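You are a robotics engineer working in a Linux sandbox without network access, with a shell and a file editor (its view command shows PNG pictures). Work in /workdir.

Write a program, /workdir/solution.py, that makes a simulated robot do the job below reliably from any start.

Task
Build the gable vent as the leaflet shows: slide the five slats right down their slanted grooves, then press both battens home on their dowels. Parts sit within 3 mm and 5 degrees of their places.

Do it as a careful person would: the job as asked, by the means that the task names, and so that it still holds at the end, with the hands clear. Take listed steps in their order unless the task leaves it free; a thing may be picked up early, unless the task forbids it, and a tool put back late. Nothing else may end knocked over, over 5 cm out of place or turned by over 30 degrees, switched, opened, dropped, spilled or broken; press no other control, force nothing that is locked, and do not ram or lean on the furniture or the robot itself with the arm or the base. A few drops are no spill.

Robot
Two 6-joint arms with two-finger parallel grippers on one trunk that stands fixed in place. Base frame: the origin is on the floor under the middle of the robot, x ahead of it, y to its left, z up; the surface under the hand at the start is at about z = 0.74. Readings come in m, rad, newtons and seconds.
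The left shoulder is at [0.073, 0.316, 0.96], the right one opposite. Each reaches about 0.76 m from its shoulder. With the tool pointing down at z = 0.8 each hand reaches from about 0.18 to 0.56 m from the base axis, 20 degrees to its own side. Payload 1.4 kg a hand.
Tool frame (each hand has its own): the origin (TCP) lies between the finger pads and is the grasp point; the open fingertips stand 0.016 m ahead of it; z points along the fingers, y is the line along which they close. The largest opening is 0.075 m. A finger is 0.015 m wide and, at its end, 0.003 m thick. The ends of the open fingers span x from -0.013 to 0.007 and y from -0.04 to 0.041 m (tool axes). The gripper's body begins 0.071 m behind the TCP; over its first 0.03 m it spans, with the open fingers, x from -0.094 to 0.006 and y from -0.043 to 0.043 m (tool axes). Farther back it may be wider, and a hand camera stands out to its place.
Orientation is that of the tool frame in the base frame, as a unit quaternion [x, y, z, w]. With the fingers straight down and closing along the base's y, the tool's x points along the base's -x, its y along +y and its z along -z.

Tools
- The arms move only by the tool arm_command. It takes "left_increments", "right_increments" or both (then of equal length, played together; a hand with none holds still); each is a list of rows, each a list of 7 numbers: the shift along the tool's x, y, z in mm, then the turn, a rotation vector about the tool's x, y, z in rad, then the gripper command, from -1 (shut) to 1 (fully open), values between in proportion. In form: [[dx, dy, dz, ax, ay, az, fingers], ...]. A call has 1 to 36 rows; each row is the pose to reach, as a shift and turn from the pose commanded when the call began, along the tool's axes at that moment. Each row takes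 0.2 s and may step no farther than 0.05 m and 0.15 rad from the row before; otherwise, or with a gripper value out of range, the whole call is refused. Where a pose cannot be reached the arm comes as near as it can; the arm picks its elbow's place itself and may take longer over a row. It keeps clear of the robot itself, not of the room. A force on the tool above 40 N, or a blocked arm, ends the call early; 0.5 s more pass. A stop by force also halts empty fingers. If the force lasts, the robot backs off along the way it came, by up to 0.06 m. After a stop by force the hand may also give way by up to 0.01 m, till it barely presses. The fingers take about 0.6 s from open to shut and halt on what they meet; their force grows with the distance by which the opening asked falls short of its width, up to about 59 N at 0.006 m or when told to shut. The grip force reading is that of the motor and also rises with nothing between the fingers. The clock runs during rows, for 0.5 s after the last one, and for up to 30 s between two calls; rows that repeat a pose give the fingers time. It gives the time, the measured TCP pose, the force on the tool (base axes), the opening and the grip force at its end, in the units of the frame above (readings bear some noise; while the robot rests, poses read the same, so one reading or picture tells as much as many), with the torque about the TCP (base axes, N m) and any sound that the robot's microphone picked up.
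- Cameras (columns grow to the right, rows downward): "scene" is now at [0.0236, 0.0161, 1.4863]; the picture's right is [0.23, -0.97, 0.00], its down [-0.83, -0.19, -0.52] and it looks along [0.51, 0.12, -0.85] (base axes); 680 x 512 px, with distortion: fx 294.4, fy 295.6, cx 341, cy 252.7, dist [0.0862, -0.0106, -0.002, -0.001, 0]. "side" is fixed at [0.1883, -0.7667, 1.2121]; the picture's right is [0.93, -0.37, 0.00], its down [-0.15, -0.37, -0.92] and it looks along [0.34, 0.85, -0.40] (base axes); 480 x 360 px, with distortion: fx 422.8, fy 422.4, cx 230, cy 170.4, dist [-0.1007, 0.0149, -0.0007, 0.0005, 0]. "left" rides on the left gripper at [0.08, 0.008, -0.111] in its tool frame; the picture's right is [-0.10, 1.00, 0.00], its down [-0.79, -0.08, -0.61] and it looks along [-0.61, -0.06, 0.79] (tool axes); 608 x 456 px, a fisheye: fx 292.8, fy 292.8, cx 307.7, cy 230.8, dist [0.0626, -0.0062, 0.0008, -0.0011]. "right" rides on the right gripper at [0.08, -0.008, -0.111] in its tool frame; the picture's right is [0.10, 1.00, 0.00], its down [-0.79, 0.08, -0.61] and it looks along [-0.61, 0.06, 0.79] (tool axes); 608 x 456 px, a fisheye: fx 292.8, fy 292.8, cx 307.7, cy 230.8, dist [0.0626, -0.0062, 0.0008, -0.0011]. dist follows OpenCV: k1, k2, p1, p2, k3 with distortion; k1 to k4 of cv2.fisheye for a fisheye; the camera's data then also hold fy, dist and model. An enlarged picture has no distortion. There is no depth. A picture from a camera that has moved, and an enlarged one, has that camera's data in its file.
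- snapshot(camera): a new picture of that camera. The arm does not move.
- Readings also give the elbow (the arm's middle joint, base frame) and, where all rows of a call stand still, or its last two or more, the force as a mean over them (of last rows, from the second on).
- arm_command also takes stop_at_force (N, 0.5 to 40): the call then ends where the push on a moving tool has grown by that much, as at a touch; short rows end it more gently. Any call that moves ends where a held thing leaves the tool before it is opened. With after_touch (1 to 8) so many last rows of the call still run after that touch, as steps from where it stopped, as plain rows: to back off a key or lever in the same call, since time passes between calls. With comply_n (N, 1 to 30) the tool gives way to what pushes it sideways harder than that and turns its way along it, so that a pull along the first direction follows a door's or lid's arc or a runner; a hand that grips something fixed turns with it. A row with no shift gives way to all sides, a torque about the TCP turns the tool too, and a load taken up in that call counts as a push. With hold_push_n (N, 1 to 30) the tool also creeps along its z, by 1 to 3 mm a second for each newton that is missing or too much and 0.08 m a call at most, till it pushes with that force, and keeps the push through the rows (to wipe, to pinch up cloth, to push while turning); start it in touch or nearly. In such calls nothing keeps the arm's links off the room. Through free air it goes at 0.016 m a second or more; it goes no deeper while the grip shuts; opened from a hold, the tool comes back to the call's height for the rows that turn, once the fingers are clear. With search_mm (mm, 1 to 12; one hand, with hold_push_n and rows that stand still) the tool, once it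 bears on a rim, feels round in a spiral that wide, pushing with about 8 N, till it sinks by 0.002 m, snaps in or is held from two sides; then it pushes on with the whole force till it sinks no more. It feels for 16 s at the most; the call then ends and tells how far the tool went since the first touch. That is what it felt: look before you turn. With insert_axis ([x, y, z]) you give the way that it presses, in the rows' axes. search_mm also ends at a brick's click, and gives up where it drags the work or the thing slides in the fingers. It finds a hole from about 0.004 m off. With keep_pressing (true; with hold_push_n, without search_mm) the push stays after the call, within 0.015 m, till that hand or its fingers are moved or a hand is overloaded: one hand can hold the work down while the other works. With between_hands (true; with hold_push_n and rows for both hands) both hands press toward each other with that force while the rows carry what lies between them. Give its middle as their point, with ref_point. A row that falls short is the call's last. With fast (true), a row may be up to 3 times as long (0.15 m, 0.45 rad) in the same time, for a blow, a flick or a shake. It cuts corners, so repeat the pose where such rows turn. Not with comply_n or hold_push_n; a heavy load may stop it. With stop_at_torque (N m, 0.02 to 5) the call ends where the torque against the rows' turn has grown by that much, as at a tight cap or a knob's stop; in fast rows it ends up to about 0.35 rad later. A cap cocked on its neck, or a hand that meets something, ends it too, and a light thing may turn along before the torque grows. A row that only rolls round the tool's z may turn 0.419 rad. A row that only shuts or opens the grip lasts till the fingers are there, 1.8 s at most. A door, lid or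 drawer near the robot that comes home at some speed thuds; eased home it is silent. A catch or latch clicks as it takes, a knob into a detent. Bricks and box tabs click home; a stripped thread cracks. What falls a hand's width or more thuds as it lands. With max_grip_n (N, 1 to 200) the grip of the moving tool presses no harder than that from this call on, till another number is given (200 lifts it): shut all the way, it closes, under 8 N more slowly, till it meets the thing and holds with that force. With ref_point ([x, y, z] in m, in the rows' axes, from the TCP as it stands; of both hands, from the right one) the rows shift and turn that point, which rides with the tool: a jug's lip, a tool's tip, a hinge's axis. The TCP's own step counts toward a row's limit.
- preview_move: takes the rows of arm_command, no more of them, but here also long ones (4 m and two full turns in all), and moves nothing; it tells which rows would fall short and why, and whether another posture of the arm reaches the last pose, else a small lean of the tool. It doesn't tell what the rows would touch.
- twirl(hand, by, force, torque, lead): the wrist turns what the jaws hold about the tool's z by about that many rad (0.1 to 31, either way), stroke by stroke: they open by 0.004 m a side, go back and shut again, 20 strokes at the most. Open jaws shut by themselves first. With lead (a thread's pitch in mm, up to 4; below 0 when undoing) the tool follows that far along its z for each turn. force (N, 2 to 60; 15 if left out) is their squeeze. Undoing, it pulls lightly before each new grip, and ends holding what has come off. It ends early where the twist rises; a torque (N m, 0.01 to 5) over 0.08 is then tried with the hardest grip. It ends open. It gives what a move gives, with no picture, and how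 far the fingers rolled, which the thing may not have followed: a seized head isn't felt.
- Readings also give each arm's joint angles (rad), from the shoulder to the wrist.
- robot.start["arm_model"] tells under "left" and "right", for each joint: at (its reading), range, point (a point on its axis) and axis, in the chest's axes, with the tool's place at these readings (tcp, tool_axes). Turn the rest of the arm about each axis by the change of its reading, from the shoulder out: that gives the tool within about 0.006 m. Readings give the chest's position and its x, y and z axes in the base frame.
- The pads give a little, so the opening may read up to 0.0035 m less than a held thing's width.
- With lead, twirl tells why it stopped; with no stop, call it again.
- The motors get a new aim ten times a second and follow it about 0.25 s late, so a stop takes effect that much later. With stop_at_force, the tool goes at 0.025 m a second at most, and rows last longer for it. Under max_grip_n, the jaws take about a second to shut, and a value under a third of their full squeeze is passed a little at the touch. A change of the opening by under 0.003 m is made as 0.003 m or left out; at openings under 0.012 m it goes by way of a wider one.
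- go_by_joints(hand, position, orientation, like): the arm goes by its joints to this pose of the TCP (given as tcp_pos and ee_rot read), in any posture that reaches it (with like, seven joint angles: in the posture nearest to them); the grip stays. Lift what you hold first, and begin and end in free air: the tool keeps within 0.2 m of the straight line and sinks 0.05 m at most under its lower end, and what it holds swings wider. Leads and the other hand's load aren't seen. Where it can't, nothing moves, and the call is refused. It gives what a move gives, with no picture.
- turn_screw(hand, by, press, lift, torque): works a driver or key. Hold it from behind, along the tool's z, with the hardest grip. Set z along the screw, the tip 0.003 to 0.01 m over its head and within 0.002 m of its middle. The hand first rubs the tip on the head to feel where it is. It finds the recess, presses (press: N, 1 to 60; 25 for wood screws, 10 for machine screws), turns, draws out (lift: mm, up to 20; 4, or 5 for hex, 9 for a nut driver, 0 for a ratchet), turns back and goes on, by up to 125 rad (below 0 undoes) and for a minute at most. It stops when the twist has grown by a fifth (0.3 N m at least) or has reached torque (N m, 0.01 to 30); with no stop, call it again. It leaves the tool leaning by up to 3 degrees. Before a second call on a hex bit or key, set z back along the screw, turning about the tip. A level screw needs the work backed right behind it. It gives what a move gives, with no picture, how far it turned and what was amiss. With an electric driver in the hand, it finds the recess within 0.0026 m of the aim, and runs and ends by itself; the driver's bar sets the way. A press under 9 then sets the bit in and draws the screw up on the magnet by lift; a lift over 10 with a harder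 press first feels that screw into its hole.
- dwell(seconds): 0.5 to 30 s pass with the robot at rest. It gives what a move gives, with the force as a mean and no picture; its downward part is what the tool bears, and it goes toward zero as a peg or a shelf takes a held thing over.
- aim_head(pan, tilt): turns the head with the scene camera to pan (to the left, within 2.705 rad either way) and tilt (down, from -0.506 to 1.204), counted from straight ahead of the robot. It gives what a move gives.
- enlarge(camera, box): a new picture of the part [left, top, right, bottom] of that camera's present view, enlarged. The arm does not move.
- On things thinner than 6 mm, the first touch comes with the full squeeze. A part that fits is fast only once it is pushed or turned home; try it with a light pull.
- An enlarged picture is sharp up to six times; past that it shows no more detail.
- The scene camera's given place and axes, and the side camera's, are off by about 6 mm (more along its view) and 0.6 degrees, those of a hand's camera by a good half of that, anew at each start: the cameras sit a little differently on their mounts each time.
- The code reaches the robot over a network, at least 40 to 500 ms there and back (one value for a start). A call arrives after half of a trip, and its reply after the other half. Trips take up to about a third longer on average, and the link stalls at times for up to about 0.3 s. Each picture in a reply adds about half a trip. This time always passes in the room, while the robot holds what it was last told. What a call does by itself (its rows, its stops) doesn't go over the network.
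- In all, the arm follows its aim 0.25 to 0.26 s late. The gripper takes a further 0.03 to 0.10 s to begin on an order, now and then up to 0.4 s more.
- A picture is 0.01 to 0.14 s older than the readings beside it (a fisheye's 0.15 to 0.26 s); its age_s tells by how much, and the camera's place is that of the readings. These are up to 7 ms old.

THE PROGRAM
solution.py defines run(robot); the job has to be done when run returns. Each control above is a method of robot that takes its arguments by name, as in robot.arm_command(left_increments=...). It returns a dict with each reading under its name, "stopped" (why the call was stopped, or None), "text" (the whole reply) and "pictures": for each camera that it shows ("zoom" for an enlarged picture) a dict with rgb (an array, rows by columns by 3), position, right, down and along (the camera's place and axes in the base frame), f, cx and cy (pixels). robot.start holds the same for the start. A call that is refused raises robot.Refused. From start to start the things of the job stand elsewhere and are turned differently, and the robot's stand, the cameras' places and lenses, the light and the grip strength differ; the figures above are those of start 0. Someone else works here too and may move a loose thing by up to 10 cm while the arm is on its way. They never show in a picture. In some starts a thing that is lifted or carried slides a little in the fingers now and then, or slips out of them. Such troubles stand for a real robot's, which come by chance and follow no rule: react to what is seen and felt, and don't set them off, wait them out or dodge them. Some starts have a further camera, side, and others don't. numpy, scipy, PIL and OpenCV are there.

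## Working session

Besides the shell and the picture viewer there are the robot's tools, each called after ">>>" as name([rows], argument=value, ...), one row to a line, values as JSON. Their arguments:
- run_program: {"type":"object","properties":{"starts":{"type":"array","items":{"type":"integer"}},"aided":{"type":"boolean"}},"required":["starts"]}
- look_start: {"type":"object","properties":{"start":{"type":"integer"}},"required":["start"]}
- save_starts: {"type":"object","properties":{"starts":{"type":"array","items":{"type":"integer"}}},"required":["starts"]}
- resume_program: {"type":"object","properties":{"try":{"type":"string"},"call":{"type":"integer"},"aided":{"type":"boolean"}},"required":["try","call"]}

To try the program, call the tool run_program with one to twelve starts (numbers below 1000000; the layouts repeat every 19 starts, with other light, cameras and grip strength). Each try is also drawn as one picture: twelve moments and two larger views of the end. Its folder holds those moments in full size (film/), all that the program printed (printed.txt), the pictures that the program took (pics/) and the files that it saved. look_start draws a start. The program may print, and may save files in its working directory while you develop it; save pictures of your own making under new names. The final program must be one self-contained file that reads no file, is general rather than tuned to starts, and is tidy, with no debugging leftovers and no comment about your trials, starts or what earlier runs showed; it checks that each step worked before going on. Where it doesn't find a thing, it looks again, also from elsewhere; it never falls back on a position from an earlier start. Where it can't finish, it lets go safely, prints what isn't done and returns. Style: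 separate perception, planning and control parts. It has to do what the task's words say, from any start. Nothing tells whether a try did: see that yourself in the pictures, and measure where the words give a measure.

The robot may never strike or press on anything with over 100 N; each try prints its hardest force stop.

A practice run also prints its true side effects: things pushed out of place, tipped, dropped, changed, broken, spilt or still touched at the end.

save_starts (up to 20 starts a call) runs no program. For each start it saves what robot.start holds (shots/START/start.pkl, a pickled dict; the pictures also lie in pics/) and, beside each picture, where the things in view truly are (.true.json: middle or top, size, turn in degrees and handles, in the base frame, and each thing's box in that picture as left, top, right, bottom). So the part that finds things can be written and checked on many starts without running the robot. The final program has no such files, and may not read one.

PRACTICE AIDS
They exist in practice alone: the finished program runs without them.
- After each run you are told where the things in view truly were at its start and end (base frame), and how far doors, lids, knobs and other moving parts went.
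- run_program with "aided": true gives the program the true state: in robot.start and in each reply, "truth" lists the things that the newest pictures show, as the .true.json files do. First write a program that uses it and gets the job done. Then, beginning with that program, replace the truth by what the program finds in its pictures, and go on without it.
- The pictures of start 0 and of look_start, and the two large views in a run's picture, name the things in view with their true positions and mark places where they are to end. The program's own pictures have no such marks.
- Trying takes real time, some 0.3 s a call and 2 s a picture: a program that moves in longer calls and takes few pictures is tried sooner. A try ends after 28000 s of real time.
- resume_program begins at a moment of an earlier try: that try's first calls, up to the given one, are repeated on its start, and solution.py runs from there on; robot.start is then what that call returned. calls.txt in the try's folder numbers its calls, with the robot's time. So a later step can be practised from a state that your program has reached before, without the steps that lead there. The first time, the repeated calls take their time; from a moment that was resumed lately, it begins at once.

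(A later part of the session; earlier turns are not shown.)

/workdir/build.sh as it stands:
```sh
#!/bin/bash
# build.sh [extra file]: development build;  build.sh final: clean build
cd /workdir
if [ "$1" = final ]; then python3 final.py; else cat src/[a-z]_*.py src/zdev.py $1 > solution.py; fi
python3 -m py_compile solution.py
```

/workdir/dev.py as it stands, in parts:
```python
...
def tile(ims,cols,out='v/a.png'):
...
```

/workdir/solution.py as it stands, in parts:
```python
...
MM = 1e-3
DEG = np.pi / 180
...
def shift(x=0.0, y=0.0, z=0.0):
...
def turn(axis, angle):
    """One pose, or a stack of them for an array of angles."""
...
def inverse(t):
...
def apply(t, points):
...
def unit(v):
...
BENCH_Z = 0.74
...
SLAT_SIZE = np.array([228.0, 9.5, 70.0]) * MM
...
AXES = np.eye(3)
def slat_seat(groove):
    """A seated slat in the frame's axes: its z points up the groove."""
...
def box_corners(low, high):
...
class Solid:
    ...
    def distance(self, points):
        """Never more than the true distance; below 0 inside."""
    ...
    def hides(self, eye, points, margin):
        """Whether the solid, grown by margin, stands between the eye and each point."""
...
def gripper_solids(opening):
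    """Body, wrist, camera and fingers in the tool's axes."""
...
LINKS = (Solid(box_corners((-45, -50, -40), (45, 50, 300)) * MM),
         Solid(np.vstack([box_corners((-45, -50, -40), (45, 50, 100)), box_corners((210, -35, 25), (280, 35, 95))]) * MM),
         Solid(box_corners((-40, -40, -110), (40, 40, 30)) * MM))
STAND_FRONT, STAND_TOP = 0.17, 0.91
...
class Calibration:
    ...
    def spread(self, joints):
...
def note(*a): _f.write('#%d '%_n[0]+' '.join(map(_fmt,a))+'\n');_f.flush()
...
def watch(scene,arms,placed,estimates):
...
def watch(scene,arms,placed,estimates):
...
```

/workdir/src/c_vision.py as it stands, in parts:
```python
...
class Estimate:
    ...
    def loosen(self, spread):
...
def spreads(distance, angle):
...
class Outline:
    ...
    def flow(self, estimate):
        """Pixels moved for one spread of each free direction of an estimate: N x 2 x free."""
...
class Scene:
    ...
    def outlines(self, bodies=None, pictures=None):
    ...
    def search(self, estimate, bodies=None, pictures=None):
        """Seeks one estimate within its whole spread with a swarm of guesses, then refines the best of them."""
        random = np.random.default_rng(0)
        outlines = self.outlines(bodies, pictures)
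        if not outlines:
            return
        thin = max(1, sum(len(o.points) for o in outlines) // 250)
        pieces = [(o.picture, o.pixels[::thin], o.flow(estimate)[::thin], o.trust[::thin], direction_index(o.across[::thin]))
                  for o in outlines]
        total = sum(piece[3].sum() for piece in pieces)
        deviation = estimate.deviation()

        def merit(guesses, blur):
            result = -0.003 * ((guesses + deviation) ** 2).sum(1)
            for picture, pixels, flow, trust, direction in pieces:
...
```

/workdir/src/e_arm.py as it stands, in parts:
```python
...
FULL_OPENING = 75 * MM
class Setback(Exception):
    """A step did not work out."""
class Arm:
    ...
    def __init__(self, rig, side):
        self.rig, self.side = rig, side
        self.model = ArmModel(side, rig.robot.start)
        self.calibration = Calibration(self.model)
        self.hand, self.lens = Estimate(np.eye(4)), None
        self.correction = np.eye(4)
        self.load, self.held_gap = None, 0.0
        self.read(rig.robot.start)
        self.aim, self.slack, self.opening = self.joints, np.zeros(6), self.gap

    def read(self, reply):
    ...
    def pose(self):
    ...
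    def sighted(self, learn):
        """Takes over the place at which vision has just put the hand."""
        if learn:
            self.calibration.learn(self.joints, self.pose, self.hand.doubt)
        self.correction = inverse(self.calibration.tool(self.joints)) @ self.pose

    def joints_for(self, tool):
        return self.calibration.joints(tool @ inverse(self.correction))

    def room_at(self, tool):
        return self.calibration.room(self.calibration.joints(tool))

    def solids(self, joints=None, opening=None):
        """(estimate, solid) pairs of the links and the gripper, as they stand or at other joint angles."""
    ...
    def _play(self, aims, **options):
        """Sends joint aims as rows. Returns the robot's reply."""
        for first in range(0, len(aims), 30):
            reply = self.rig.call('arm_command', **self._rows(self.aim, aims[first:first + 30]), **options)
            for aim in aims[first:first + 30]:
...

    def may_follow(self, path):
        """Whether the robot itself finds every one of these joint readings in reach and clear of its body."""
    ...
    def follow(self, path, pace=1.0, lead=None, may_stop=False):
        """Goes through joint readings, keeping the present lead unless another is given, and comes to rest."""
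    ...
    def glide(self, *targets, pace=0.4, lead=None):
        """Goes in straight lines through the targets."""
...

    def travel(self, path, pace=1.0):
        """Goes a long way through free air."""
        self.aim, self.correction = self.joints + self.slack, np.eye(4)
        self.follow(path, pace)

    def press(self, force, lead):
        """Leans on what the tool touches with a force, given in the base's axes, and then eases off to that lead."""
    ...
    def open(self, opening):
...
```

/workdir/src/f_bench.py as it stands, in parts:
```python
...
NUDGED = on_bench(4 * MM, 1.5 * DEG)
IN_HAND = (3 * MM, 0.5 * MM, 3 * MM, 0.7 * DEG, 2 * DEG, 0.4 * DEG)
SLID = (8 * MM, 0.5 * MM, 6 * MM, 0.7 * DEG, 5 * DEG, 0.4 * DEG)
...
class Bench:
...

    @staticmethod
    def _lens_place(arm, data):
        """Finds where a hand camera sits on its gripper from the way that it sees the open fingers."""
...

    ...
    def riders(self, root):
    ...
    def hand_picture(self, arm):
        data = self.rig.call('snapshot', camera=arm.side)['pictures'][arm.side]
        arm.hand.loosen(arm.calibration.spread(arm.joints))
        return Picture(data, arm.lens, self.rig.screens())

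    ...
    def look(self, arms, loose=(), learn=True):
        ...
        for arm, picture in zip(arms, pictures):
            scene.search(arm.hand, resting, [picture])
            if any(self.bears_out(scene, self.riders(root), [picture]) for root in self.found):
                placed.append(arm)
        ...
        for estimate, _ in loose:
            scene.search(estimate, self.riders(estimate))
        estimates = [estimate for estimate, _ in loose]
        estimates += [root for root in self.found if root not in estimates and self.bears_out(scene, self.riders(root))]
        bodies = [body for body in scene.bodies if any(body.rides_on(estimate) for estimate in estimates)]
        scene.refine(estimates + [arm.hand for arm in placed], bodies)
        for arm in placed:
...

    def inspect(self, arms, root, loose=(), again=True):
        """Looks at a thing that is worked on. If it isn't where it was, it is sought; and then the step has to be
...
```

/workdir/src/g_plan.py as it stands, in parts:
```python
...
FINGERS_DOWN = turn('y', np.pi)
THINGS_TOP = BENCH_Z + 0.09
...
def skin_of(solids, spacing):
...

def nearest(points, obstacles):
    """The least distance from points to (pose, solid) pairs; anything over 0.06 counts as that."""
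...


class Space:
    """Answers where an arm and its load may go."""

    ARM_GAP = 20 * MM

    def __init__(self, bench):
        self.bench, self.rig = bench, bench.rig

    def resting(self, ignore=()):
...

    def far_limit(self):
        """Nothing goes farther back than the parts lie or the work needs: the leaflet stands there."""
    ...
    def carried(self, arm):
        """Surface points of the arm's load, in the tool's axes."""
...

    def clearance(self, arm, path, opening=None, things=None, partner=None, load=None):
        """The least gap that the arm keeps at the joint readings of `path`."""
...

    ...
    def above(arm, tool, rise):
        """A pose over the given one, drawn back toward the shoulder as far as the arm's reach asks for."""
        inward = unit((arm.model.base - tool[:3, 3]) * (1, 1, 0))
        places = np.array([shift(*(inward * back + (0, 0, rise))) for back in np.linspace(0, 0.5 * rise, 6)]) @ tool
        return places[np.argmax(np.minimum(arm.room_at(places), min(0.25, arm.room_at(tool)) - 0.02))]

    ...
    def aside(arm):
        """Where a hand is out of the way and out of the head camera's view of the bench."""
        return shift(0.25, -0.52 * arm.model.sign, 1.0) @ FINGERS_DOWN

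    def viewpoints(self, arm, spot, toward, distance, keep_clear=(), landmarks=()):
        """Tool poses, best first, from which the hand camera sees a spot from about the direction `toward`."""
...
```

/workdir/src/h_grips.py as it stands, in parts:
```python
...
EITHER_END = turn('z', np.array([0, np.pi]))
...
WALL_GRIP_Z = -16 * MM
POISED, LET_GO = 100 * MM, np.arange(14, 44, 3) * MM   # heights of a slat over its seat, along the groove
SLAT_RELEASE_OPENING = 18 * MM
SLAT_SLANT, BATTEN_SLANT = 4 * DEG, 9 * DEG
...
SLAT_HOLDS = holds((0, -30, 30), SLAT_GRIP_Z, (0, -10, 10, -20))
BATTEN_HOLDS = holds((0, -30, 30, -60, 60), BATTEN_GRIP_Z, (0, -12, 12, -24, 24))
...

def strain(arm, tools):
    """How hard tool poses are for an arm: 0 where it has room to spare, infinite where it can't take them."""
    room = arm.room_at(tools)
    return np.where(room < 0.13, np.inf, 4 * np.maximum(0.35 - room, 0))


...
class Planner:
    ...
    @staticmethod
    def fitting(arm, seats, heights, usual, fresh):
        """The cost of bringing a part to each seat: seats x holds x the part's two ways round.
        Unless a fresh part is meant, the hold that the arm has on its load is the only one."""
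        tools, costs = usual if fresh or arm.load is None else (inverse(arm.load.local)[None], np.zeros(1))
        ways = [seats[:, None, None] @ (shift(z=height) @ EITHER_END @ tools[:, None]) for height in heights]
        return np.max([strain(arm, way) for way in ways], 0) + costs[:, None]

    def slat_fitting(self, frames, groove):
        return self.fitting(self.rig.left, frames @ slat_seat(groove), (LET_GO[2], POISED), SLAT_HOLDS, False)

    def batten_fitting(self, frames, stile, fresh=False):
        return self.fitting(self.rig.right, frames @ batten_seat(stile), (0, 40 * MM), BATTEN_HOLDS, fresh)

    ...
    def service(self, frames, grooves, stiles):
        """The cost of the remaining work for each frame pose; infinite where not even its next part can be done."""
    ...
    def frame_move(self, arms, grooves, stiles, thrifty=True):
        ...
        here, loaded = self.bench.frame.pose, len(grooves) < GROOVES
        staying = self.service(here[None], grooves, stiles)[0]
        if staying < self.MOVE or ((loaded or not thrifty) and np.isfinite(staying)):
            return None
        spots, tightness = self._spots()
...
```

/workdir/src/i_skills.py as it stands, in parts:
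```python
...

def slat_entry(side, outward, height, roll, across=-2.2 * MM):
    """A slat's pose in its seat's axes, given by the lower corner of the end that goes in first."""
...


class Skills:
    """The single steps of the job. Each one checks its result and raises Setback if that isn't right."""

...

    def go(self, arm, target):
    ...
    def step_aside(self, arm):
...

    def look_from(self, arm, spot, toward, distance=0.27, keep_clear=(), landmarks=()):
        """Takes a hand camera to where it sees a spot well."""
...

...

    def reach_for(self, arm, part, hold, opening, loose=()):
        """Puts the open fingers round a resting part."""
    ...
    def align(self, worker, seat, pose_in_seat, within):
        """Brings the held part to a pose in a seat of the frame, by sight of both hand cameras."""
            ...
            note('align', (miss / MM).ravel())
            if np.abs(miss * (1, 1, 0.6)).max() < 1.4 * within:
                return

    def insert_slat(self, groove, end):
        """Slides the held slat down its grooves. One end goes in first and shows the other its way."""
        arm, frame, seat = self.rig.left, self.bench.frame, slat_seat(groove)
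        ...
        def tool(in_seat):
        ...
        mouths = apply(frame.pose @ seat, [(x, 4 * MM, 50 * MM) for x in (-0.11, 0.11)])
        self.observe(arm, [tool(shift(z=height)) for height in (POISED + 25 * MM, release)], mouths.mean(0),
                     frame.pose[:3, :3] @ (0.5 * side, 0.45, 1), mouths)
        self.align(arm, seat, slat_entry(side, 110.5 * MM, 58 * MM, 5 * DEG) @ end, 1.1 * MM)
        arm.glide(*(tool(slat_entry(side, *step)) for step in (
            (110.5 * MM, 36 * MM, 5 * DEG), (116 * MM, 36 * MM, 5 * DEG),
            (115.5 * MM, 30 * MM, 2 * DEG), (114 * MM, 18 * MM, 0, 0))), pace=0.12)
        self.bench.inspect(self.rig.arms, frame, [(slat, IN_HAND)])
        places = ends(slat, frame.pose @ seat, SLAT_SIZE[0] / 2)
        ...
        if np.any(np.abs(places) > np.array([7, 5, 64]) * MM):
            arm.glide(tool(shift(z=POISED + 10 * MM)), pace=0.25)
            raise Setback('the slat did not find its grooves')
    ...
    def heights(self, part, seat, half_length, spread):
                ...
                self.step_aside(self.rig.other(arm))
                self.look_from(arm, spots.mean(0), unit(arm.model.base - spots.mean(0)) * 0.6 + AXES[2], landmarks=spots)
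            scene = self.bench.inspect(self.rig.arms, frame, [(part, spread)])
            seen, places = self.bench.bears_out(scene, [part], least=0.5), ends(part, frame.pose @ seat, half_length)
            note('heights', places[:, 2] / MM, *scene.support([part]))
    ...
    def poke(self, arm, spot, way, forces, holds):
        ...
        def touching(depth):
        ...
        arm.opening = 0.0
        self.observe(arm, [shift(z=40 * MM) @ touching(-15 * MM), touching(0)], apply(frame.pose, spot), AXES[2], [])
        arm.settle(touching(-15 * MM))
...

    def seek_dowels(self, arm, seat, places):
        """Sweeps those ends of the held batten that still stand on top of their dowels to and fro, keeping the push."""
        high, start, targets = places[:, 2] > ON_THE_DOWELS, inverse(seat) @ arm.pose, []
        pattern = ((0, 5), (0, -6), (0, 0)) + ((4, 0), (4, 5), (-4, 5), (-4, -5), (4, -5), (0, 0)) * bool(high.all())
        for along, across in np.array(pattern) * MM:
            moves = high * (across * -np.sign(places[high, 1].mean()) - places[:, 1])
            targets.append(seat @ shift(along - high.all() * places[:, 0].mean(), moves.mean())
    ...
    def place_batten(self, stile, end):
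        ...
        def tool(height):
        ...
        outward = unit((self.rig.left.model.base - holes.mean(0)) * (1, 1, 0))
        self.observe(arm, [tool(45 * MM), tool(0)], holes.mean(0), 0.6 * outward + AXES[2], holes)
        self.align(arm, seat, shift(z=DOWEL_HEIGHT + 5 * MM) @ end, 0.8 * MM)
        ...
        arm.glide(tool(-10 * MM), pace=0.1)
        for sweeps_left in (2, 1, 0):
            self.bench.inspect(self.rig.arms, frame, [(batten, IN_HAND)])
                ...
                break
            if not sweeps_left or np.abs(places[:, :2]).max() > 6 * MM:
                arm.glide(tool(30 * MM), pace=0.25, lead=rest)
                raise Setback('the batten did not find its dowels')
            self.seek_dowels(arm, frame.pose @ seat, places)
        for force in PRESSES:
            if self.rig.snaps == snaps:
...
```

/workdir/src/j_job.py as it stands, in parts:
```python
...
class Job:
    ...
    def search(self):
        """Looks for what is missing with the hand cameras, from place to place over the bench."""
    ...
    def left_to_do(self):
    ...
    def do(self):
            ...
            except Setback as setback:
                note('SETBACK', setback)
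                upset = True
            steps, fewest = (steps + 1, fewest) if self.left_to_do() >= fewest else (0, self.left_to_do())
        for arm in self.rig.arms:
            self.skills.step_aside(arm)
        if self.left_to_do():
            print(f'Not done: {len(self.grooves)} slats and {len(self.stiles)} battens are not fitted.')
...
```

```bash
cd /workdir && cat t12.py && python3 - <<'EOF'
def sub(path, old, new, count=1):
    s=open(path).read()
    assert old in s, (path, old)
    open(path,'w').write(s.replace(old,new,count))
s=open('src/g_plan.py').read()
a=s.index("def nearest("); b=s.index("class Space:")
s=s[:a]+'''def nearest(points, obstacles, least=0.05):
    """The least distance from points to (pose, solid) pairs, if it is under `least`."""
    for place, solid in obstacles:
        corners = apply(place, solid.corners)
        near = points[np.all((points > corners.min(0) - least) & (points < corners.max(0) + least), 1)]
        if len(near):
            least = min(least, solid.distance(apply(inverse(place), near)).min())
    return least


'''+s[b:]
s=s.replace('''    ARM_GAP = 20 * MM

    def __init__(self, bench):
        self.bench, self.rig = bench, bench.rig
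''','''    GAP = 20 * MM     # kept to everything on a long way
    BERTH = 20 * MM   # kept to the other arm on top of that

    def __init__(self, bench):
        self.bench, self.rig = bench, bench.rig
        self.random = np.random.default_rng(0)
        self.setbacks = 0   # in a row; the more there are, the more the choices vary
''')
a=s.index("    def clearance("); b=s.index("    @staticmethod\n    def above")
s=s[:a]+'''    def gauge(self, arm, partner=None, berth=BERTH):
        """A function that gives the least gap which the arm keeps at given joint readings."""
        things, partner, far = self.resting(), partner or self.partner(arm), self.far_limit()
        gripper = gripper_solids(round(max(arm.gap, arm.opening), 3))
        on_tool = np.vstack([skin_of(tuple(gripper[:4]), 16 * MM), skin_of(tuple(gripper[4:]), 8 * MM), self.carried(arm)])

        def clearance(joints):
            links = [apply(place, skin_of((solid,), 35 * MM)) for place, solid in zip(arm.calibration.links(joints), LINKS)]
            hand = apply(arm.calibration.tool(joints), on_tool)
            points = np.vstack([hand, *links[1:]])
            over_stand = np.maximum(points[:, 0] - STAND_FRONT, points[:, 2] - STAND_TOP).min()
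            return min(points[:, 2].min() - BENCH_Z, far + 20 * MM - points[:, 0].max(), over_stand, hand[:, 0].min() - 0.07,
                       nearest(points[points[:, 2] < THINGS_TOP + 0.05], things),
                       nearest(np.vstack([points, links[0]]), partner, berth + 0.03) - berth)

        return clearance

    def route(self, arm, target):
        """Joint readings that lead to a tool pose, or None. Paths grow from both ends until two of them meet."""
        start, goal, clearance = arm.joints, arm.calibration.joints(target), self.gauge(arm)
        tight = [(end, clearance(end) - 2 * MM) for end in (start, goal)]
        if arm.calibration.room(goal) < 0 or tight[1][1] < -2 * MM:
            return None

        def steps(a, b):
            return np.linspace(a, b, int(np.abs(b - a).max() / 0.04) + 2)[1:]

        def free(a, b):
            return all(clearance(q) >= min(self.GAP, *(gap + 0.04 * np.abs(q - end).max() for end, gap in tight))
                       for q in self.random.permutation(steps(a, b)))

        trees, refusals = ([[start]], [[goal]]), 0
        for attempt in range(240):
            grown, other = trees[attempt % 2], trees[1 - attempt % 2]
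            path = grown[self.random.integers(len(grown))]
            if attempt:
                via = self._stray(arm, path[-1], other[0][0], 0.2 + attempt / 100)
                if arm.calibration.room(via) < 0.06 or not free(path[-1], via):
                    continue
                path = path + [via]
                grown.append(path)
            rest = min(other, key=lambda p: np.linalg.norm(p[-1] - path[-1]))
            if free(path[-1], rest[-1]):
                corners = (path + rest[::-1])[::-1 if attempt % 2 else 1]
                for index in reversed(range(1, len(corners) - 1)):
                    if not refusals and free(corners[index - 1], corners[index + 1]):
                        del corners[index]
                if arm.may_follow(np.vstack(list(map(steps, corners, corners[1:])))):
                    return corners[1:]
                refusals += 1
                if refusals > 3:
                    break
        return None

    def _stray(self, arm, joints, toward, boldness):
        """Joint readings near the given ones: the hand higher up, or drawn in and part of the way on."""
        if self.random.random() < 0.3:
            return arm.calibration.joints(self.above(arm, arm.calibration.tool(joints), self.random.uniform(0.03, 0.1)))
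        tuck = self.random.uniform(0, 0.5) * np.array([0, -1, 0.6, 0.3, 0, 0])
        return joints + self.random.uniform(0, 0.7) * (toward - joints) + tuck + self.random.normal(size=6) * 0.25 * boldness

'''+s[b:]
s=s.replace("np.linspace(0, 0.5 * rise, 6)]) @ tool","np.linspace(0, 0.75 * rise, 7)]) @ tool")
s=s.replace("shift(0.25, -0.52 * arm.model.sign, 1.0) @ FINGERS_DOWN","shift(0.25, -0.52 * arm.model.sign, 0.99) @ turn('y', -10 * DEG) @ FINGERS_DOWN")
a=s.index("    def viewpoints(")
s=s[:a]+'''    def viewpoints(self, arm, spot, toward, distance, landmarks=(), keep_clear=(), berth=BERTH):
        """Differing tool poses, best first, from which the hand camera sees a spot from about the direction `toward`.
        `landmarks` are (point, cost of not seeing it) pairs."""
        partner = list(keep_clear) or self.partner(arm)
        offsets = np.array([(turn('z', a) @ turn('y', b))[:3, 2] for b in np.arange(0, 61, 12) * DEG
                            for a in np.linspace(0, 2 * np.pi, int(12 * np.sin(b) / 0.4) + 1, endpoint=False)])
        scales = np.repeat((0.85, 1.0, 1.2, 1.45), len(offsets))
        offsets = np.tile(offsets, (4, 1))
        right = unit(np.cross((0.1, 1.0, 0.0), -offsets))
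        eyes = np.array([pose(np.c_[r, np.cross(-o, r), -o], spot + o * distance * s) for r, o, s in zip(right, offsets, scales)])
        costs = np.arccos(np.clip(offsets @ unit(np.array(toward)), -1, 1)) + 1.5 * np.abs(np.log(scales))
        costs += 0.2 * self.setbacks * self.random.normal(size=len(costs))
        # How far the spot lies over and beside the picture's middle.
        glances = np.array([(18, 0), (30, 0), (8, 0), (-4, 0), (22, -18), (22, 18), (5, -30), (5, 30)]) * DEG
        aims = turn('z', np.arange(0, 360, 15) * DEG)[:, None] @ turn('y', -glances[:, 1]) @ turn('x', -glances[:, 0])
        cameras = (eyes[:, None] @ aims.reshape(-1, 4, 4)).reshape(-1, 4, 4)
        eye = np.arange(len(cameras)) // (len(cameras) // len(eyes))
        tools = cameras @ inverse(arm.lens.local)
        joints = arm.calibration.joints(tools)
        room = arm.calibration.room(joints)
        cameras, eye, tools, joints, room = (values[room > 0.12] for values in (cameras, eye, tools, joints, room))
        costs = costs[eye] + 1.5 * np.maximum(0.35 - room, 0) + 0.08 * np.abs(joints - arm.joints).max(1)
        for point, cost in [(spot, 0.3), *landmarks]:
            hidden = np.any([solid.hides(apply(inverse(place), point), apply(inverse(place), eyes[:, :3, 3]), 0)
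                             for place, solid in partner], 0)
            costs += cost * (hidden[eye] | ~in_sight(cameras, point))
        order = np.argsort(costs)[:4000]
        corners = np.vstack([solid.corners for solid in gripper_solids(FULL_OPENING)[::2]])[::3]
        corners = (tools[order, :3] @ np.c_[corners, np.ones(len(corners))].T).transpose(0, 2, 1)
        roomy = np.all([solid.distance(apply(inverse(place), corners)).min(1) > berth + self.GAP for place, solid in partner], 0)
        clearance, given = self.gauge(arm, partner, berth), []
        for index in order[roomy][:500]:
            if all(np.abs(joints[index] - other).max() > 0.4 for other in given) and clearance(joints[index]) > self.GAP:
                given.append(joints[index])
                yield tools[index]
'''
s=s.replace('''class Space:''','''def in_sight(cameras, point):
    """For each pose of a hand camera, whether a point lies in the part of its picture that the gripper leaves free."""
    x, y, z = unit(np.einsum('nji,nj->ni', cameras[:, :3, :3], point - cameras[:, :3, 3])).T
    return (y > -0.65) & (y < np.minimum(np.abs(x) - 0.17, 0.45)) & (z > 0.57)


class Space:''')
open('src/g_plan.py','w').write(s)

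sub('src/e_arm.py','''        self.aim, self.correction = self.joints + self.slack, np.eye(4)
        self.follow(path, pace)
''','''        self.aim, self.correction = self.joints + self.slack, np.eye(4)
        for corner in path:
            self.follow([corner])
''')
sub('src/e_arm.py','def travel(self, path, pace=1.0):','def travel(self, path):')
sub('src/e_arm.py','"""Goes a long way through free air."""','"""Goes a long way through free air, slowing down at each corner."""')

sub('src/h_grips.py','''    return np.where(room < 0.13, np.inf, 4 * np.maximum(0.35 - room, 0))''','''    return np.where(room < 0.13, np.inf, 4 * np.maximum(0.35 - room, 0) + 6 * np.maximum(0.25 - room, 0))''')
sub('src/h_grips.py','''POISED, LET_GO = 100 * MM,''','''POISED, LET_GO = 120 * MM,''')
sub('src/h_grips.py','''    def fitting(arm, seats, heights, usual, fresh):
        """The cost of bringing a part to each seat: seats x holds x the part's two ways round.''','''    def fitting(arm, seats, stages, usual, fresh):
        """The cost of bringing a part to each seat by way of some poses: seats x holds x the part's two ways round.''')
sub('src/h_grips.py','''(shift(z=height) @ EITHER_END @ tools[:, None]) for height in heights]''','''(stage @ EITHER_END @ tools[:, None]) for stage in stages]''')
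sub('src/h_grips.py','''        return self.fitting(self.rig.left, frames @ slat_seat(groove), (LET_GO[2], POISED), SLAT_HOLDS, False)''','''        stages = shift(z=LET_GO[2]), slat_entry(-1, *SLAT_ENTRY[0]), slat_entry(1, *SLAT_ENTRY[0])
        return self.fitting(self.rig.left, frames @ slat_seat(groove), stages, SLAT_HOLDS, False)''')
sub('src/h_grips.py','''(0, 40 * MM), BATTEN_HOLDS, fresh)''','''(shift(), shift(z=35 * MM)), BATTEN_HOLDS, fresh)''')
sub('src/h_grips.py','''def strain(arm, tools):''','''def slat_entry(side, outward, height, roll, across=-1.8 * MM):
    """A slat's pose in its seat's axes, given by the lower corner of the end that goes in first."""
    return (shift(side * outward, across, height) @ turn('y', side * roll)
            @ shift(-side * SLAT_SIZE[0] / 2, 0, SLAT_SIZE[2] / 2))


def strain(arm, tools):''')
sub('src/h_grips.py','''SLAT_RELEASE_OPENING =''','''# One corner dips into its groove and is pushed against the groove's back; then the other end follows.
SLAT_ENTRY = ((110.5 * MM, 58 * MM, 5 * DEG), (110.5 * MM, 36 * MM, 5 * DEG), (118.5 * MM, 36 * MM, 5 * DEG),
              (118 * MM, 30 * MM, 2 * DEG), (116 * MM, 24 * MM, 0, -1 * MM), (114 * MM, 18 * MM, 0, 0))
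SLAT_RELEASE_OPENING =''')
sub('src/h_grips.py','''        staying = self.service(here[None], grooves, stiles)[0]
        if staying < self.MOVE or ((loaded or not thrifty) and np.isfinite(staying)):
''','''        staying = self.service(here[None], grooves, stiles)[0] + 2 * (self.space.setbacks == 3)
        if staying < (self.MOVE if thrifty and not loaded else 2):
''')

s=open('src/i_skills.py').read()
a=s.index("def slat_entry("); b=s.index("class Skills:")
s=s[:a]+s[b:]
a=s.index("    def look_from("); b=s.index("    def reach_for(")
s=s[:a]+'''    def look_from(self, arm, spot, toward, distance=0.27, **wishes):
        """Takes a hand camera to where it sees a spot well. Returns whether there was such a place."""
        for target in itertools.islice(self.space.viewpoints(arm, spot, toward, distance, **wishes), 4):
            path = self.space.route(arm, target)
            if path is not None:
                arm.travel(path)
                return True
        return False

    def sights(self, spots):
        """What a camera should see to tell where some spots lie on the frame."""
        corners = box_corners((-0.12, -0.14, 5 * MM), (0.12, 0.14, 5 * MM))[::2]
        rim = np.vstack([corners, (corners + corners[[1, 3, 0, 2]]) / 2])
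        return [(spot, 0.35) for spot in spots] + [(point, 0.12) for point in apply(self.bench.frame.pose, rim)]

    def observe(self, worker, tools, spots, toward):
        """Brings a hand to the first of the tool poses at which it is to work, and the other one's camera to watch."""
        observer, work = self.rig.other(worker), worker.calibration.joints(np.array(tools))
        self.go(worker, tools[0])
        keep_clear = [(estimate.pose, solid) for joints in work for estimate, solid in worker.solids(joints)]
        keep_clear += self.space.partner(observer)[len(worker.solids()):]
        if not any(self.look_from(observer, spots.mean(0), toward, landmarks=self.sights(spots), keep_clear=keep_clear, berth=berth)
                   and worker.may_follow(work) for berth in (35 * MM, 70 * MM)):
            self.step_aside(observer)
        self.bench.inspect(self.rig.arms, self.bench.frame, [(worker.load, SLID)] if worker.load else [])

'''+s[b:]
s=s.replace('''        self.observe(arm, [tool(shift(z=height)) for height in (POISED + 25 * MM, release)], mouths.mean(0),
                     frame.pose[:3, :3] @ (0.5 * side, 0.45, 1), mouths)
        self.align(arm, seat, slat_entry(side, 110.5 * MM, 58 * MM, 5 * DEG) @ end, 1.1 * MM)
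        arm.glide(*(tool(slat_entry(side, *step)) for step in (
            (110.5 * MM, 36 * MM, 5 * DEG), (116 * MM, 36 * MM, 5 * DEG),
            (115.5 * MM, 30 * MM, 2 * DEG), (114 * MM, 18 * MM, 0, 0))), pace=0.12)
''','''        first, *entry = (slat_entry(side, *stage) for stage in SLAT_ENTRY)
        self.observe(arm, [tool(shift(z=POISED)), tool(first), tool(shift(z=release))], mouths,
                     frame.pose[:3, :3] @ (0.5 * side, 0.45, 1))
        self.align(arm, seat, first @ end, 1.1 * MM)
        rest = arm.lead
        arm.glide(*map(tool, entry), pace=0.12)
''')
s=s.replace("arm.glide(tool(shift(z=POISED + 10 * MM)), pace=0.25)","arm.glide(tool(shift(z=POISED)), pace=0.25, lead=rest)")
s=s.replace('''                self.look_from(arm, spots.mean(0), unit(arm.model.base - spots.mean(0)) * 0.6 + AXES[2], landmarks=spots)
''','''                self.look_from(arm, spots.mean(0), unit(arm.model.base - spots.mean(0)) * 0.6 + AXES[2],
                               landmarks=self.sights(spots))
''')
s=s.replace("touching(0)], apply(frame.pose, spot), AXES[2], [])","touching(0)], apply(frame.pose, [spot]), AXES[2])")
s=s.replace("self.observe(arm, [tool(45 * MM), tool(0)], holes.mean(0), 0.6 * outward + AXES[2], holes)","self.observe(arm, [tool(45 * MM), tool(0), tool(-25 * MM)], holes, 0.6 * outward + AXES[2])")
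s=s.replace('''            if np.abs(miss * (1, 1, 0.6)).max() < 1.4 * within:
                return
''','''            if np.abs(miss * (1, 1, 0.6)).max() < 1.4 * within:
                return
        if np.abs(miss).max() > 5 * MM:
            raise Setback(f'the {worker.side} hand does not come to rest where it should')
''')
s=s.replace("def seek_dowels(self, arm, seat, places):","def seek_dowels(self, arm, seat, places, width):")
s=s.replace('''        pattern = ((0, 5), (0, -6), (0, 0)) + ((4, 0), (4, 5), (-4, 5), (-4, -5), (4, -5), (0, 0)) * bool(high.all())
        for along, across in np.array(pattern) * MM:
''','''        pattern = ((0, 1), (0, -1), (0, 0)) + ((0.6, 0), (0.6, 1), (-0.6, 1), (-0.6, -1), (0.6, -1), (0, 0)) * bool(high.all())
        for along, across in np.array(pattern) * width:
''')
s=s.replace("for sweeps_left in (2, 1, 0):","for sweep in (6 * MM, 10 * MM, None):").replace("if not sweeps_left or np.abs(places[:, :2]).max() > 6 * MM:","if sweep is None or np.abs(places[:, :2]).max() > 9 * MM:").replace("frame.pose @ seat, places)\n","frame.pose @ seat, places, sweep)\n")
open('src/i_skills.py','w').write(s)

sub('src/j_job.py','''                note('SETBACK', setback)
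                upset = True
            steps, fewest = (steps + 1, fewest) if self.left_to_do() >= fewest else (0, self.left_to_do())
''','''                note('SETBACK', setback)
                self.space.setbacks, upset = self.space.setbacks + 1, True
            steps += 1
            if self.left_to_do() < fewest:
                steps, fewest, self.space.setbacks = 0, self.left_to_do(), 0
''')

# vision: a camera that has not moved keeps its place; a loaded hand is also placed by the other camera
sub('src/c_vision.py','''        outlines = self.outlines(bodies, pictures)
        if not outlines:
            return
        thin''','''        outlines = [outline for outline in self.outlines(bodies, pictures) if outline.flow(estimate).any()]
        if not outlines:
            return
        thin''')
sub('src/f_bench.py','''        arm.hand.loosen(arm.calibration.spread(arm.joints))
''','''        arm.hand.loosen(UNMOVED if arm.is_placed() else arm.calibration.spread(arm.joints))
''')
sub('src/f_bench.py','''IN_HAND =''','''UNMOVED = spreads(0.4 * MM, 0.08 * DEG)
IN_HAND =''')
sub('src/f_bench.py','''            scene.search(arm.hand, resting, [picture])
''','''            if not arm.is_placed():
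                scene.search(arm.hand, resting, [picture])
''')
sub('src/f_bench.py','''            scene.search(estimate, self.riders(estimate))
''','''            scene.search(estimate, self.riders(estimate))
        for arm in placed:
            if arm.load is not None and len(placed) > 1 and not arm.is_placed():
                scene.search(arm.hand)
''')
sub('src/e_arm.py','''        self.correction = inverse(self.calibration.tool(self.joints)) @ self.pose

''','''        self.correction = inverse(self.calibration.tool(self.joints)) @ self.pose
        self.sighted_at = self.joints

    def is_placed(self):
        """Whether the hand has stood still since vision last placed it."""
        return self.sighted_at is not None and np.abs(self.joints - self.sighted_at).max() < 1.5e-3

''')
sub('src/e_arm.py',"        self.correction = np.eye(4)\n","        self.correction, self.sighted_at = np.eye(4), None\n")
sub('src/e_arm.py','''        for first in range(0, len(aims), 30):
''','''        self.sighted_at = None
        for first in range(0, len(aims), 30):
''')
sub('src/e_arm.py',"self.correction, self.sighted_at = np.eye(4), None","self.correction, self.is_placed = np.eye(4), False")
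sub('src/e_arm.py','''        self.sighted_at = self.joints

    def is_placed(self):
        """Whether the hand has stood still since vision last placed it."""
        return self.sighted_at is not None and np.abs(self.joints - self.sighted_at).max() < 1.5e-3
''','''        self.is_placed = True
''')
sub('src/e_arm.py',"        self.sighted_at = None\n","        self.is_placed = False\n")
s=open('src/f_bench.py').read().replace("is_placed()","is_placed");open('src/f_bench.py','w').write(s)
EOF
./build.sh; python3 -m pyflakes solution.py 2>&1 | head
```

```text
from dev import *
import lib,sys
lib.note=lambda *a:None
FR=dict(zip(range(19),[0]*19))
def setup(s,front=None):
    class R:
        start=pickle.load(open(f'shots/{s}/start.pkl','rb'))
    rig=Rig(R)
    Bench._lens_place=staticmethod(lambda arm,data:Estimate(inverse(arm.reading)@reported_place(data),base=arm.hand))
    B=Bench(rig);T=truth(s)
    g=lambda n:[t for t in T if t['name']==n]
    t=g('vent frame')[0];B.frame.local=flat(*t['centre'][:2],FRAME_TOP,t['yaw']*DEG)
    t=g('slat rack')[0];B.rack.local=flat(*t['centre'][:2],RACK_SLAT_Z,t['yaw']*DEG)
    for b,t in zip(B.battens,g('cedar batten')): b.local=flat(*t['centre'],(t['yaw']+90)*DEG)
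    B.found=[B.frame,B.rack,*B.battens]
    d=R.start['pictures']['scene'];B.wide_view=Picture(d,Estimate(reported_place(d)));B.measure_front()
    S=Space(B);return rig,B,S,Planner(S)
def f(a): return '(%.0f,%.0f,%.0f|%.0f)'%(*(a[:3,3]*1000),yaw_of(a)/DEG)
if __name__=='__main__':
  for s in map(int,sys.argv[1:]) if sys.argv[1:] else range(19):
    rig,B,S,P=setup(s);t0=time.time();out='%d front %.3f %s'%(s,B.front,f(B.frame.pose))
    def mv(gr,st):
        global out
        for i in range(4):
            m=P.frame_move(rig.arms,gr,st)
            if m is None: break
            out+=' ->%s%s%s'%(m[0].side[0],np.round(m[1][:2,3]*1000).astype(int),f(m[2][-1]));B.frame.local=flat(*m[2][-1][:2,3],FRAME_TOP,yaw_of(m[2][-1]))
    mv([4,3,2,1,0],[-1,1])
    F=B.frame.pose[None]
    out+=' slat %.2f %.2f'%(P.slat_fitting(F,4).min(),P.slat_fitting(F,0).min())
    fit=P.slat_fitting(F,4)[0].min(1)-SLAT_HOLDS[1]
    pull=P.rack_pull(4);out+=' pull %.0f (%.2f)'%(pull*1000,P.slat_hold(B.rack.pose@shift(y=-pull)@B.slats[4].local,4)[1])
    for k,b in enumerate(B.slats): b.base=B.frame;b.local=slat_seat(k)
    st=[-1,1];bt=list(B.battens)
    while st:
        mv([],st)
        b,k=P.next_batten(st);c=P.batten_hold(b,k)[1];out+=' bat %d %.2f'%(k,c)
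        st.remove(k);bt.remove(b);b.base=B.frame;b.local=batten_seat(k)
    print(out,'%.0fs'%(time.time()-t0),flush=True)
python3.13: No module named pyflakes
```

```bash
cd /workdir && (python3 t12.py 0 1 2 3 4 5 6 7 8 9 > v/o1.txt 2>&1 & python3 t12.py 10 11 12 13 14 15 16 17 18 > v/o2.txt 2>&1; wait); cat v/o1.txt v/o2.txt | cut -c1-250
```

```text
0 front 0.276 (522,93,804|-77) ->l[   0 -143](480,40,844|-70) slat 0.00 0.00 pull 70 (0.00) bat -1 1.11 bat 1 0.40 3s
1 front 0.276 (495,-68,804|-82) slat 0.17 0.00 pull 110 (0.17) bat -1 0.70 bat 1 0.20 1s
2 front 0.276 (506,-95,804|-89) ->r[   0 -143](460,-80,844|-90) slat 0.00 0.00 pull 110 (0.00) bat 1 0.00 bat -1 0.40 1s
3 front 0.276 (499,30,804|-11) ->r[   0 -143](480,30,844|-60) slat 0.17 0.17 pull 60 (0.17) bat -1 0.70 bat 1 0.40 1s
4 front 0.288 (538,-12,804|-88) ->l[   0 -143](460,-40,844|-90) slat 0.00 0.00 pull 60 (0.00) bat 1 0.00 bat -1 0.79 0s
5 front 0.276 (485,8,804|-97) ->l[   0 -143](460,-40,844|-80) slat 0.00 0.00 pull 60 (0.03) bat 1 0.20 bat -1 0.40 1s
6 front 0.228 (425,9,804|80) ->r[-118    0](380,-10,844|180) slat 0.00 0.00 pull 120 (0.00) bat -1 0.70 bat 1 0.00 1s
7 front 0.280 (522,113,804|-96) ->l[   0 -143](480,90,844|-100) slat 0.00 0.00 pull 120 (0.00) bat 1 0.20 ->l[   0 -143](460,-50,804|-90) bat -1 0.70 2s
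8 front 0.330 (576,-21,804|6) ->r[-118  -40](500,-80,844|-90) slat 0.17 0.00 pull 80 (0.17) bat -1 0.70 bat 1 0.20 1s
9 front 0.334 (554,-67,804|-68) ->r[   0 -143](500,-80,844|-90) slat 0.17 0.00 pull 70 (0.41) bat -1 0.70 bat 1 0.20 1s
10 front 0.276 (514,29,804|78) ->l[  0 143](500,40,844|120) ->r[  0 143](460,20,844|-170) slat 0.00 0.00 pull 0 (0.25) bat 1 0.00 ->r[  0 143](420,-150,804|-180) bat -1 0.40 4s
11 front 0.296 (504,-128,804|-81) ->r[   0 -143](460,-80,844|-90) slat 0.00 0.00 pull 110 (0.03) bat 1 0.00 bat -1 0.40 1s
12 front 0.274 (527,-114,804|84) ->r[-118    0](420,-110,844|180) slat 0.00 0.00 pull 90 (0.00) bat 1 0.20 ->l[   0 -143](420,-90,804|180) bat -1 0.99 1s
13 front 0.286 (463,14,804|-84) slat 0.00 0.00 pull 90 (0.00) bat 1 0.20 bat -1 1.96 0s
14 front 0.284 (512,85,804|-88) slat 0.00 0.00 pull 50 (0.00) bat 1 0.40 ->l[   0 -143](460,-70,804|-90) bat -1 0.40 1s
15 front 0.338 (557,-111,804|77) ->r[  0 143](540,-110,844|110) ->r[  0 143](480,-100,844|-180) slat 0.17 0.00 pull 50 (0.41) bat 1 0.20 ->r[  0 143](520,-140,804|160) bat -1 3.01 2s
16 front 0.284 (497,42,804|14) ->r[-118  -40](480,20,844|-70) slat 0.00 0.03 pull 90 (0.00) bat -1 1.00 bat 1 0.40 1s
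17 front 0.270 (472,26,804|-175) slat 0.00 0.00 pull 110 (0.00) bat 1 0.00 ->l[   0 -143](420,-120,804|-180) bat -1 0.69 1s
18 front 0.286 (475,58,804|-84) ->l[-118    0](460,-20,844|-90) slat 0.00 0.00 pull 40 (0.00) bat 1 0.17 bat -1 1.00 1s
```

```bash
cd /workdir && sed -i 's/if thrifty and not loaded else 2)/if thrifty and not loaded else 1.5)/' src/h_grips.py && ./build.sh
```

```text
(no output)
```

>>> run_program(starts=[22,26,31,33,34,29], aided=true)

```text
start 22: the program ran to its end; ended at 576 s after 336 calls; force stops 0; side effects: vent slat1 is still touched; picture: runs/023_start22/film.png
truly, at the start (base frame, m): vent frame middle [0.499, 0.03, 0.779], turned -11.0 degrees; cedar slat middle [0.397, 0.428, 0.787], turned -112.0 degrees; cedar slat middle [0.448, 0.407, 0.787], turned -112.0 degrees; cedar slat middle [0.499, 0.386, 0.787], turned -112.0 degrees; cedar slat middle [0.55, 0.365, 0.787], turned -112.0 degrees; cedar slat middle [0.601, 0.345, 0.787], turned -112.0 degrees; cedar batten middle [0.45, -0.203, 0.748], turned -92.0 degrees; cedar batten middle [0.495, -0.277, 0.748], turned -92.0 degrees; slat rack middle [0.499, 0.386, 0.757], turned -112.0 degrees
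truly, at the end (base frame, m): vent frame middle [0.438, -0.026, 0.779], turned -92.0 degrees; cedar slat middle [0.4, 0.43, 0.884], turned -112.0 degrees; cedar slat middle [0.401, -0.025, 0.774], turned 88.0 degrees; cedar slat middle [0.447, -0.025, 0.774], turned 88.0 degrees; cedar slat middle [0.493, -0.027, 0.774], turned 88.0 degrees; cedar slat middle [0.539, -0.029, 0.774], turned 88.0 degrees; cedar batten middle [0.45, -0.203, 0.748], turned -92.0 degrees; cedar batten middle [0.495, -0.277, 0.748], turned -92.0 degrees; slat rack middle [0.501, 0.387, 0.757], turned -112.0 degrees
Not done: 1 slats and 2 battens are not fitted.

start 26: the program ran to its end; ended at 708 s after 352 calls; force stops 0; side effects: none; picture: runs/023_start26/film.png
truly, at the start (base frame, m): vent frame middle [0.522, 0.113, 0.779], turned -96.0 degrees; cedar slat middle [0.422, 0.407, 0.787], turned -69.0 degrees; cedar slat middle [0.474, 0.427, 0.787], turned -69.0 degrees; cedar slat middle [0.525, 0.447, 0.787], turned -69.0 degrees; cedar slat middle [0.576, 0.467, 0.787], turned -69.0 degrees; cedar slat middle [0.628, 0.487, 0.787], turned -69.0 degrees; cedar batten middle [0.528, -0.12, 0.748], turned -94.0 degrees; cedar batten middle [0.502, -0.29, 0.748], turned 116.0 degrees; slat rack middle [0.525, 0.447, 0.757], turned -69.0 degrees
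truly, at the end (base frame, m): vent frame middle [0.452, -0.036, 0.779], turned -89.0 degrees; cedar slat middle [0.369, -0.037, 0.774], turned -89.0 degrees; cedar slat middle [0.415, -0.036, 0.774], turned -89.0 degrees; cedar slat middle [0.461, -0.035, 0.774], turned -89.0 degrees; cedar slat middle [0.507, -0.033, 0.774], turned -89.0 degrees; cedar slat middle [0.553, -0.032, 0.774], turned 91.0 degrees; cedar batten middle [0.456, -0.156, 0.812], turned -89.0 degrees; cedar batten middle [0.45, 0.084, 0.812], turned 91.0 degrees; slat rack middle [0.525, 0.448, 0.757], turned -68.0 degrees

start 31: the program ran to its end; ended at 98 s after 82 calls; force stops 0; side effects: none; picture: runs/023_start31/film.png
truly, at the start (base frame, m): vent frame middle [0.527, -0.114, 0.779], turned 84.0 degrees; cedar slat middle [0.415, 0.244, 0.787], turned -114.0 degrees; cedar slat middle [0.465, 0.222, 0.787], turned -114.0 degrees; cedar slat middle [0.516, 0.2, 0.787], turned -114.0 degrees; cedar slat middle [0.566, 0.178, 0.787], turned -114.0 degrees; cedar slat middle [0.616, 0.156, 0.787], turned -114.0 degrees; cedar batten middle [0.526, -0.291, 0.748], turned -90.0 degrees; cedar batten middle [0.528, -0.438, 0.748], turned -91.0 degrees; slat rack middle [0.516, 0.2, 0.757], turned -114.0 degrees
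truly, at the end (base frame, m): vent frame middle [0.527, -0.114, 0.779], turned 84.0 degrees; cedar slat middle [0.415, 0.244, 0.787], turned -114.0 degrees; cedar slat middle [0.465, 0.222, 0.787], turned -114.0 degrees; cedar slat middle [0.516, 0.2, 0.787], turned -114.0 degrees; cedar slat middle [0.566, 0.178, 0.787], turned -114.0 degrees; cedar slat middle [0.616, 0.156, 0.787], turned -114.0 degrees; cedar batten middle [0.526, -0.291, 0.748], turned -90.0 degrees; cedar batten middle [0.528, -0.438, 0.748], turned -91.0 degrees
Not done: 5 slats and 2 battens are not fitted.

start 33: the program ran to its end; ended at 621 s after 378 calls; force stops 0; side effects: none; picture: runs/023_start33/film.png
truly, at the start (base frame, m): vent frame middle [0.512, 0.085, 0.779], turned -88.0 degrees; cedar slat middle [0.36, 0.353, 0.787], turned -75.0 degrees; cedar slat middle [0.414, 0.367, 0.787], turned -75.0 degrees; cedar slat middle [0.467, 0.382, 0.787], turned -75.0 degrees; cedar slat middle [0.52, 0.396, 0.787], turned -75.0 degrees; cedar slat middle [0.573, 0.411, 0.787], turned -75.0 degrees; cedar batten middle [0.553, -0.124, 0.748], turned 85.0 degrees; cedar batten middle [0.49, -0.307, 0.748], turned 101.0 degrees; slat rack middle [0.467, 0.382, 0.757], turned -75.0 degrees
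truly, at the end (base frame, m): vent frame middle [0.453, -0.067, 0.779], turned -90.0 degrees; cedar slat middle [0.369, -0.066, 0.774], turned -90.0 degrees; cedar slat middle [0.415, -0.066, 0.774], turned -90.0 degrees; cedar slat middle [0.461, -0.066, 0.774], turned -90.0 degrees; cedar slat middle [0.507, -0.066, 0.774], turned -90.0 degrees; cedar slat middle [0.553, -0.066, 0.774], turned -90.0 degrees; cedar batten middle [0.453, -0.187, 0.812], turned 90.0 degrees; cedar batten middle [0.453, 0.053, 0.812], turned 90.0 degrees; slat rack middle [0.461, 0.354, 0.757], turned -86.0 degrees

start 34: the program ran to its end; ended at 625 s after 344 calls; force stops 0; side effects: none; picture: runs/023_start34/film.png
truly, at the start (base frame, m): vent frame middle [0.557, -0.111, 0.779], turned 77.0 degrees; cedar slat middle [0.397, 0.252, 0.787], turned -104.0 degrees; cedar slat middle [0.45, 0.238, 0.787], turned -104.0 degrees; cedar slat middle [0.503, 0.224, 0.787], turned -104.0 degrees; cedar slat middle [0.557, 0.211, 0.787], turned -104.0 degrees; cedar slat middle [0.61, 0.197, 0.787], turned -104.0 degrees; cedar batten middle [0.553, -0.333, 0.748], turned -89.0 degrees; cedar batten middle [0.578, -0.54, 0.748], turned -41.0 degrees; slat rack middle [0.503, 0.224, 0.757], turned -104.0 degrees
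truly, at the end (base frame, m): vent frame middle [0.506, -0.167, 0.779], turned 161.0 degrees; cedar slat middle [0.533, -0.088, 0.774], turned -19.0 degrees; cedar slat middle [0.518, -0.131, 0.774], turned -19.0 degrees; cedar slat middle [0.503, -0.175, 0.774], turned -19.0 degrees; cedar slat middle [0.487, -0.218, 0.774], turned -19.0 degrees; cedar slat middle [0.472, -0.262, 0.774], turned 161.0 degrees; cedar batten middle [0.393, -0.127, 0.812], turned -19.0 degrees; cedar batten middle [0.62, -0.207, 0.812], turned -19.0 degrees

start 29: the program crashed; ended at 493 s after 233 calls; force stops 0; side effects: none; picture: runs/023_start29/film.png
truly, at the start (base frame, m): vent frame middle [0.514, 0.029, 0.779], turned 78.0 degrees; cedar slat middle [0.368, 0.317, 0.787], turned -59.0 degrees; cedar slat middle [0.415, 0.346, 0.787], turned -59.0 degrees; cedar slat middle [0.462, 0.374, 0.787], turned -59.0 degrees; cedar slat middle [0.51, 0.402, 0.787], turned -59.0 degrees; cedar slat middle [0.557, 0.43, 0.787], turned -59.0 degrees; cedar batten middle [0.457, -0.205, 0.748], turned -74.0 degrees; cedar batten middle [0.584, -0.376, 0.748], turned -91.0 degrees; slat rack middle [0.462, 0.374, 0.757], turned -59.0 degrees
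truly, at the end (base frame, m): vent frame middle [0.467, 0.014, 0.779], turned -171.0 degrees; cedar slat middle [0.454, 0.097, 0.774], turned 9.0 degrees; cedar slat middle [0.461, 0.052, 0.774], turned 9.0 degrees; cedar slat middle [0.469, 0.006, 0.774], turned 9.0 degrees; cedar slat middle [0.476, -0.039, 0.774], turned 9.0 degrees; cedar slat middle [0.483, -0.085, 0.774], turned -171.0 degrees; cedar batten middle [0.417, -0.268, 0.748], turned -75.0 degrees; cedar batten middle [0.584, -0.376, 0.748], turned -91.0 degrees; slat rack middle [0.464, 0.375, 0.757], turned -59.0 degrees
nce  Qtriangulate  _pre-merge  _zero-centrum
  _max-width 0.078  Error-roundoff 9.9e-17  _one-merge 6.9e-16
  _near-inside 3.4e-15  Visible-distance 2e-16  U-max-coplanar 2e-16
  Width-outside 3.9e-16  _wide-facet 1.2e-15  _maxoutside 7.9e-16

precision problems (corrected unless 'Q0' or an error)
      2 degenerate hyperplanes recomputed with gaussian elimination
      2 nearly singular or axis-parallel hyperplanes
      2 zero divisors during back substitute
      3 zero divisors during gaussian elimination

The input to qhull appears to be less than 3 dimensional, or a
computation has overflowed.

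Qhull could not construct a clearly convex simplex from points:
- p2(v4): -0.07     0 -0.071
- p1(v3): -0.07    -0 -0.055
- p4(v2): 0.008    -0 -0.071
- p0(v1): -0.07    -0 -0.071

The center point is coplanar with a facet, or a vertex is coplanar
with a neighboring facet.  The maximum round off error for
computing distances is 9.9e-17.  The center point, facets and distances
to the center point are as follows:

center point  -0.0505        0   -0.067

facet p1 p4 p0 distance=   -0
facet p2 p4 p0 distance=    0
facet p2 p1 p0 distance= -0.02
facet p2 p1 p4 distance=    0

These points either have a maximum or minimum x-coordinate, or
they maximize the determinant for k coordinates.  Trial points
are first selected from points that maximize a coordinate.

The min and max coordinates for each dimension are:
  0:     -0.07     0.008  difference= 0.078
  1:        -0        -0  difference=    0
  2:    -0.071  -2.225e-308  difference= 0.071

If the input should be full dimensional, you have several options that
may determine an initial simplex:
  - use 'QJ'  to joggle the input and make it full dimensional
  - use 'QbB' to scale the points to the unit cube
  - use 'QR0' to randomly rotate the input for different maximum points
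  - use 'Qs'  to search all points for the initial simplex
  - use 'En'  to specify a maximum roundoff error less than 9.9e-17.
  - trace execution with 'T3' to see the determinant for each point.

If the input is lower dimensional:
  - use 'QJ' to joggle the input and make it full dimensional
  - use 'Qbk:0Bk:0' to delete coordinate k from the input.  You should
    pick the coordinate with the least range.  The hull will have the
    correct topology.
  - determine the flat containing the points, rotate the points
    into a coordinate plane, and delete the other coordinates.
  - add one or more points to make the input full dimensional.
```

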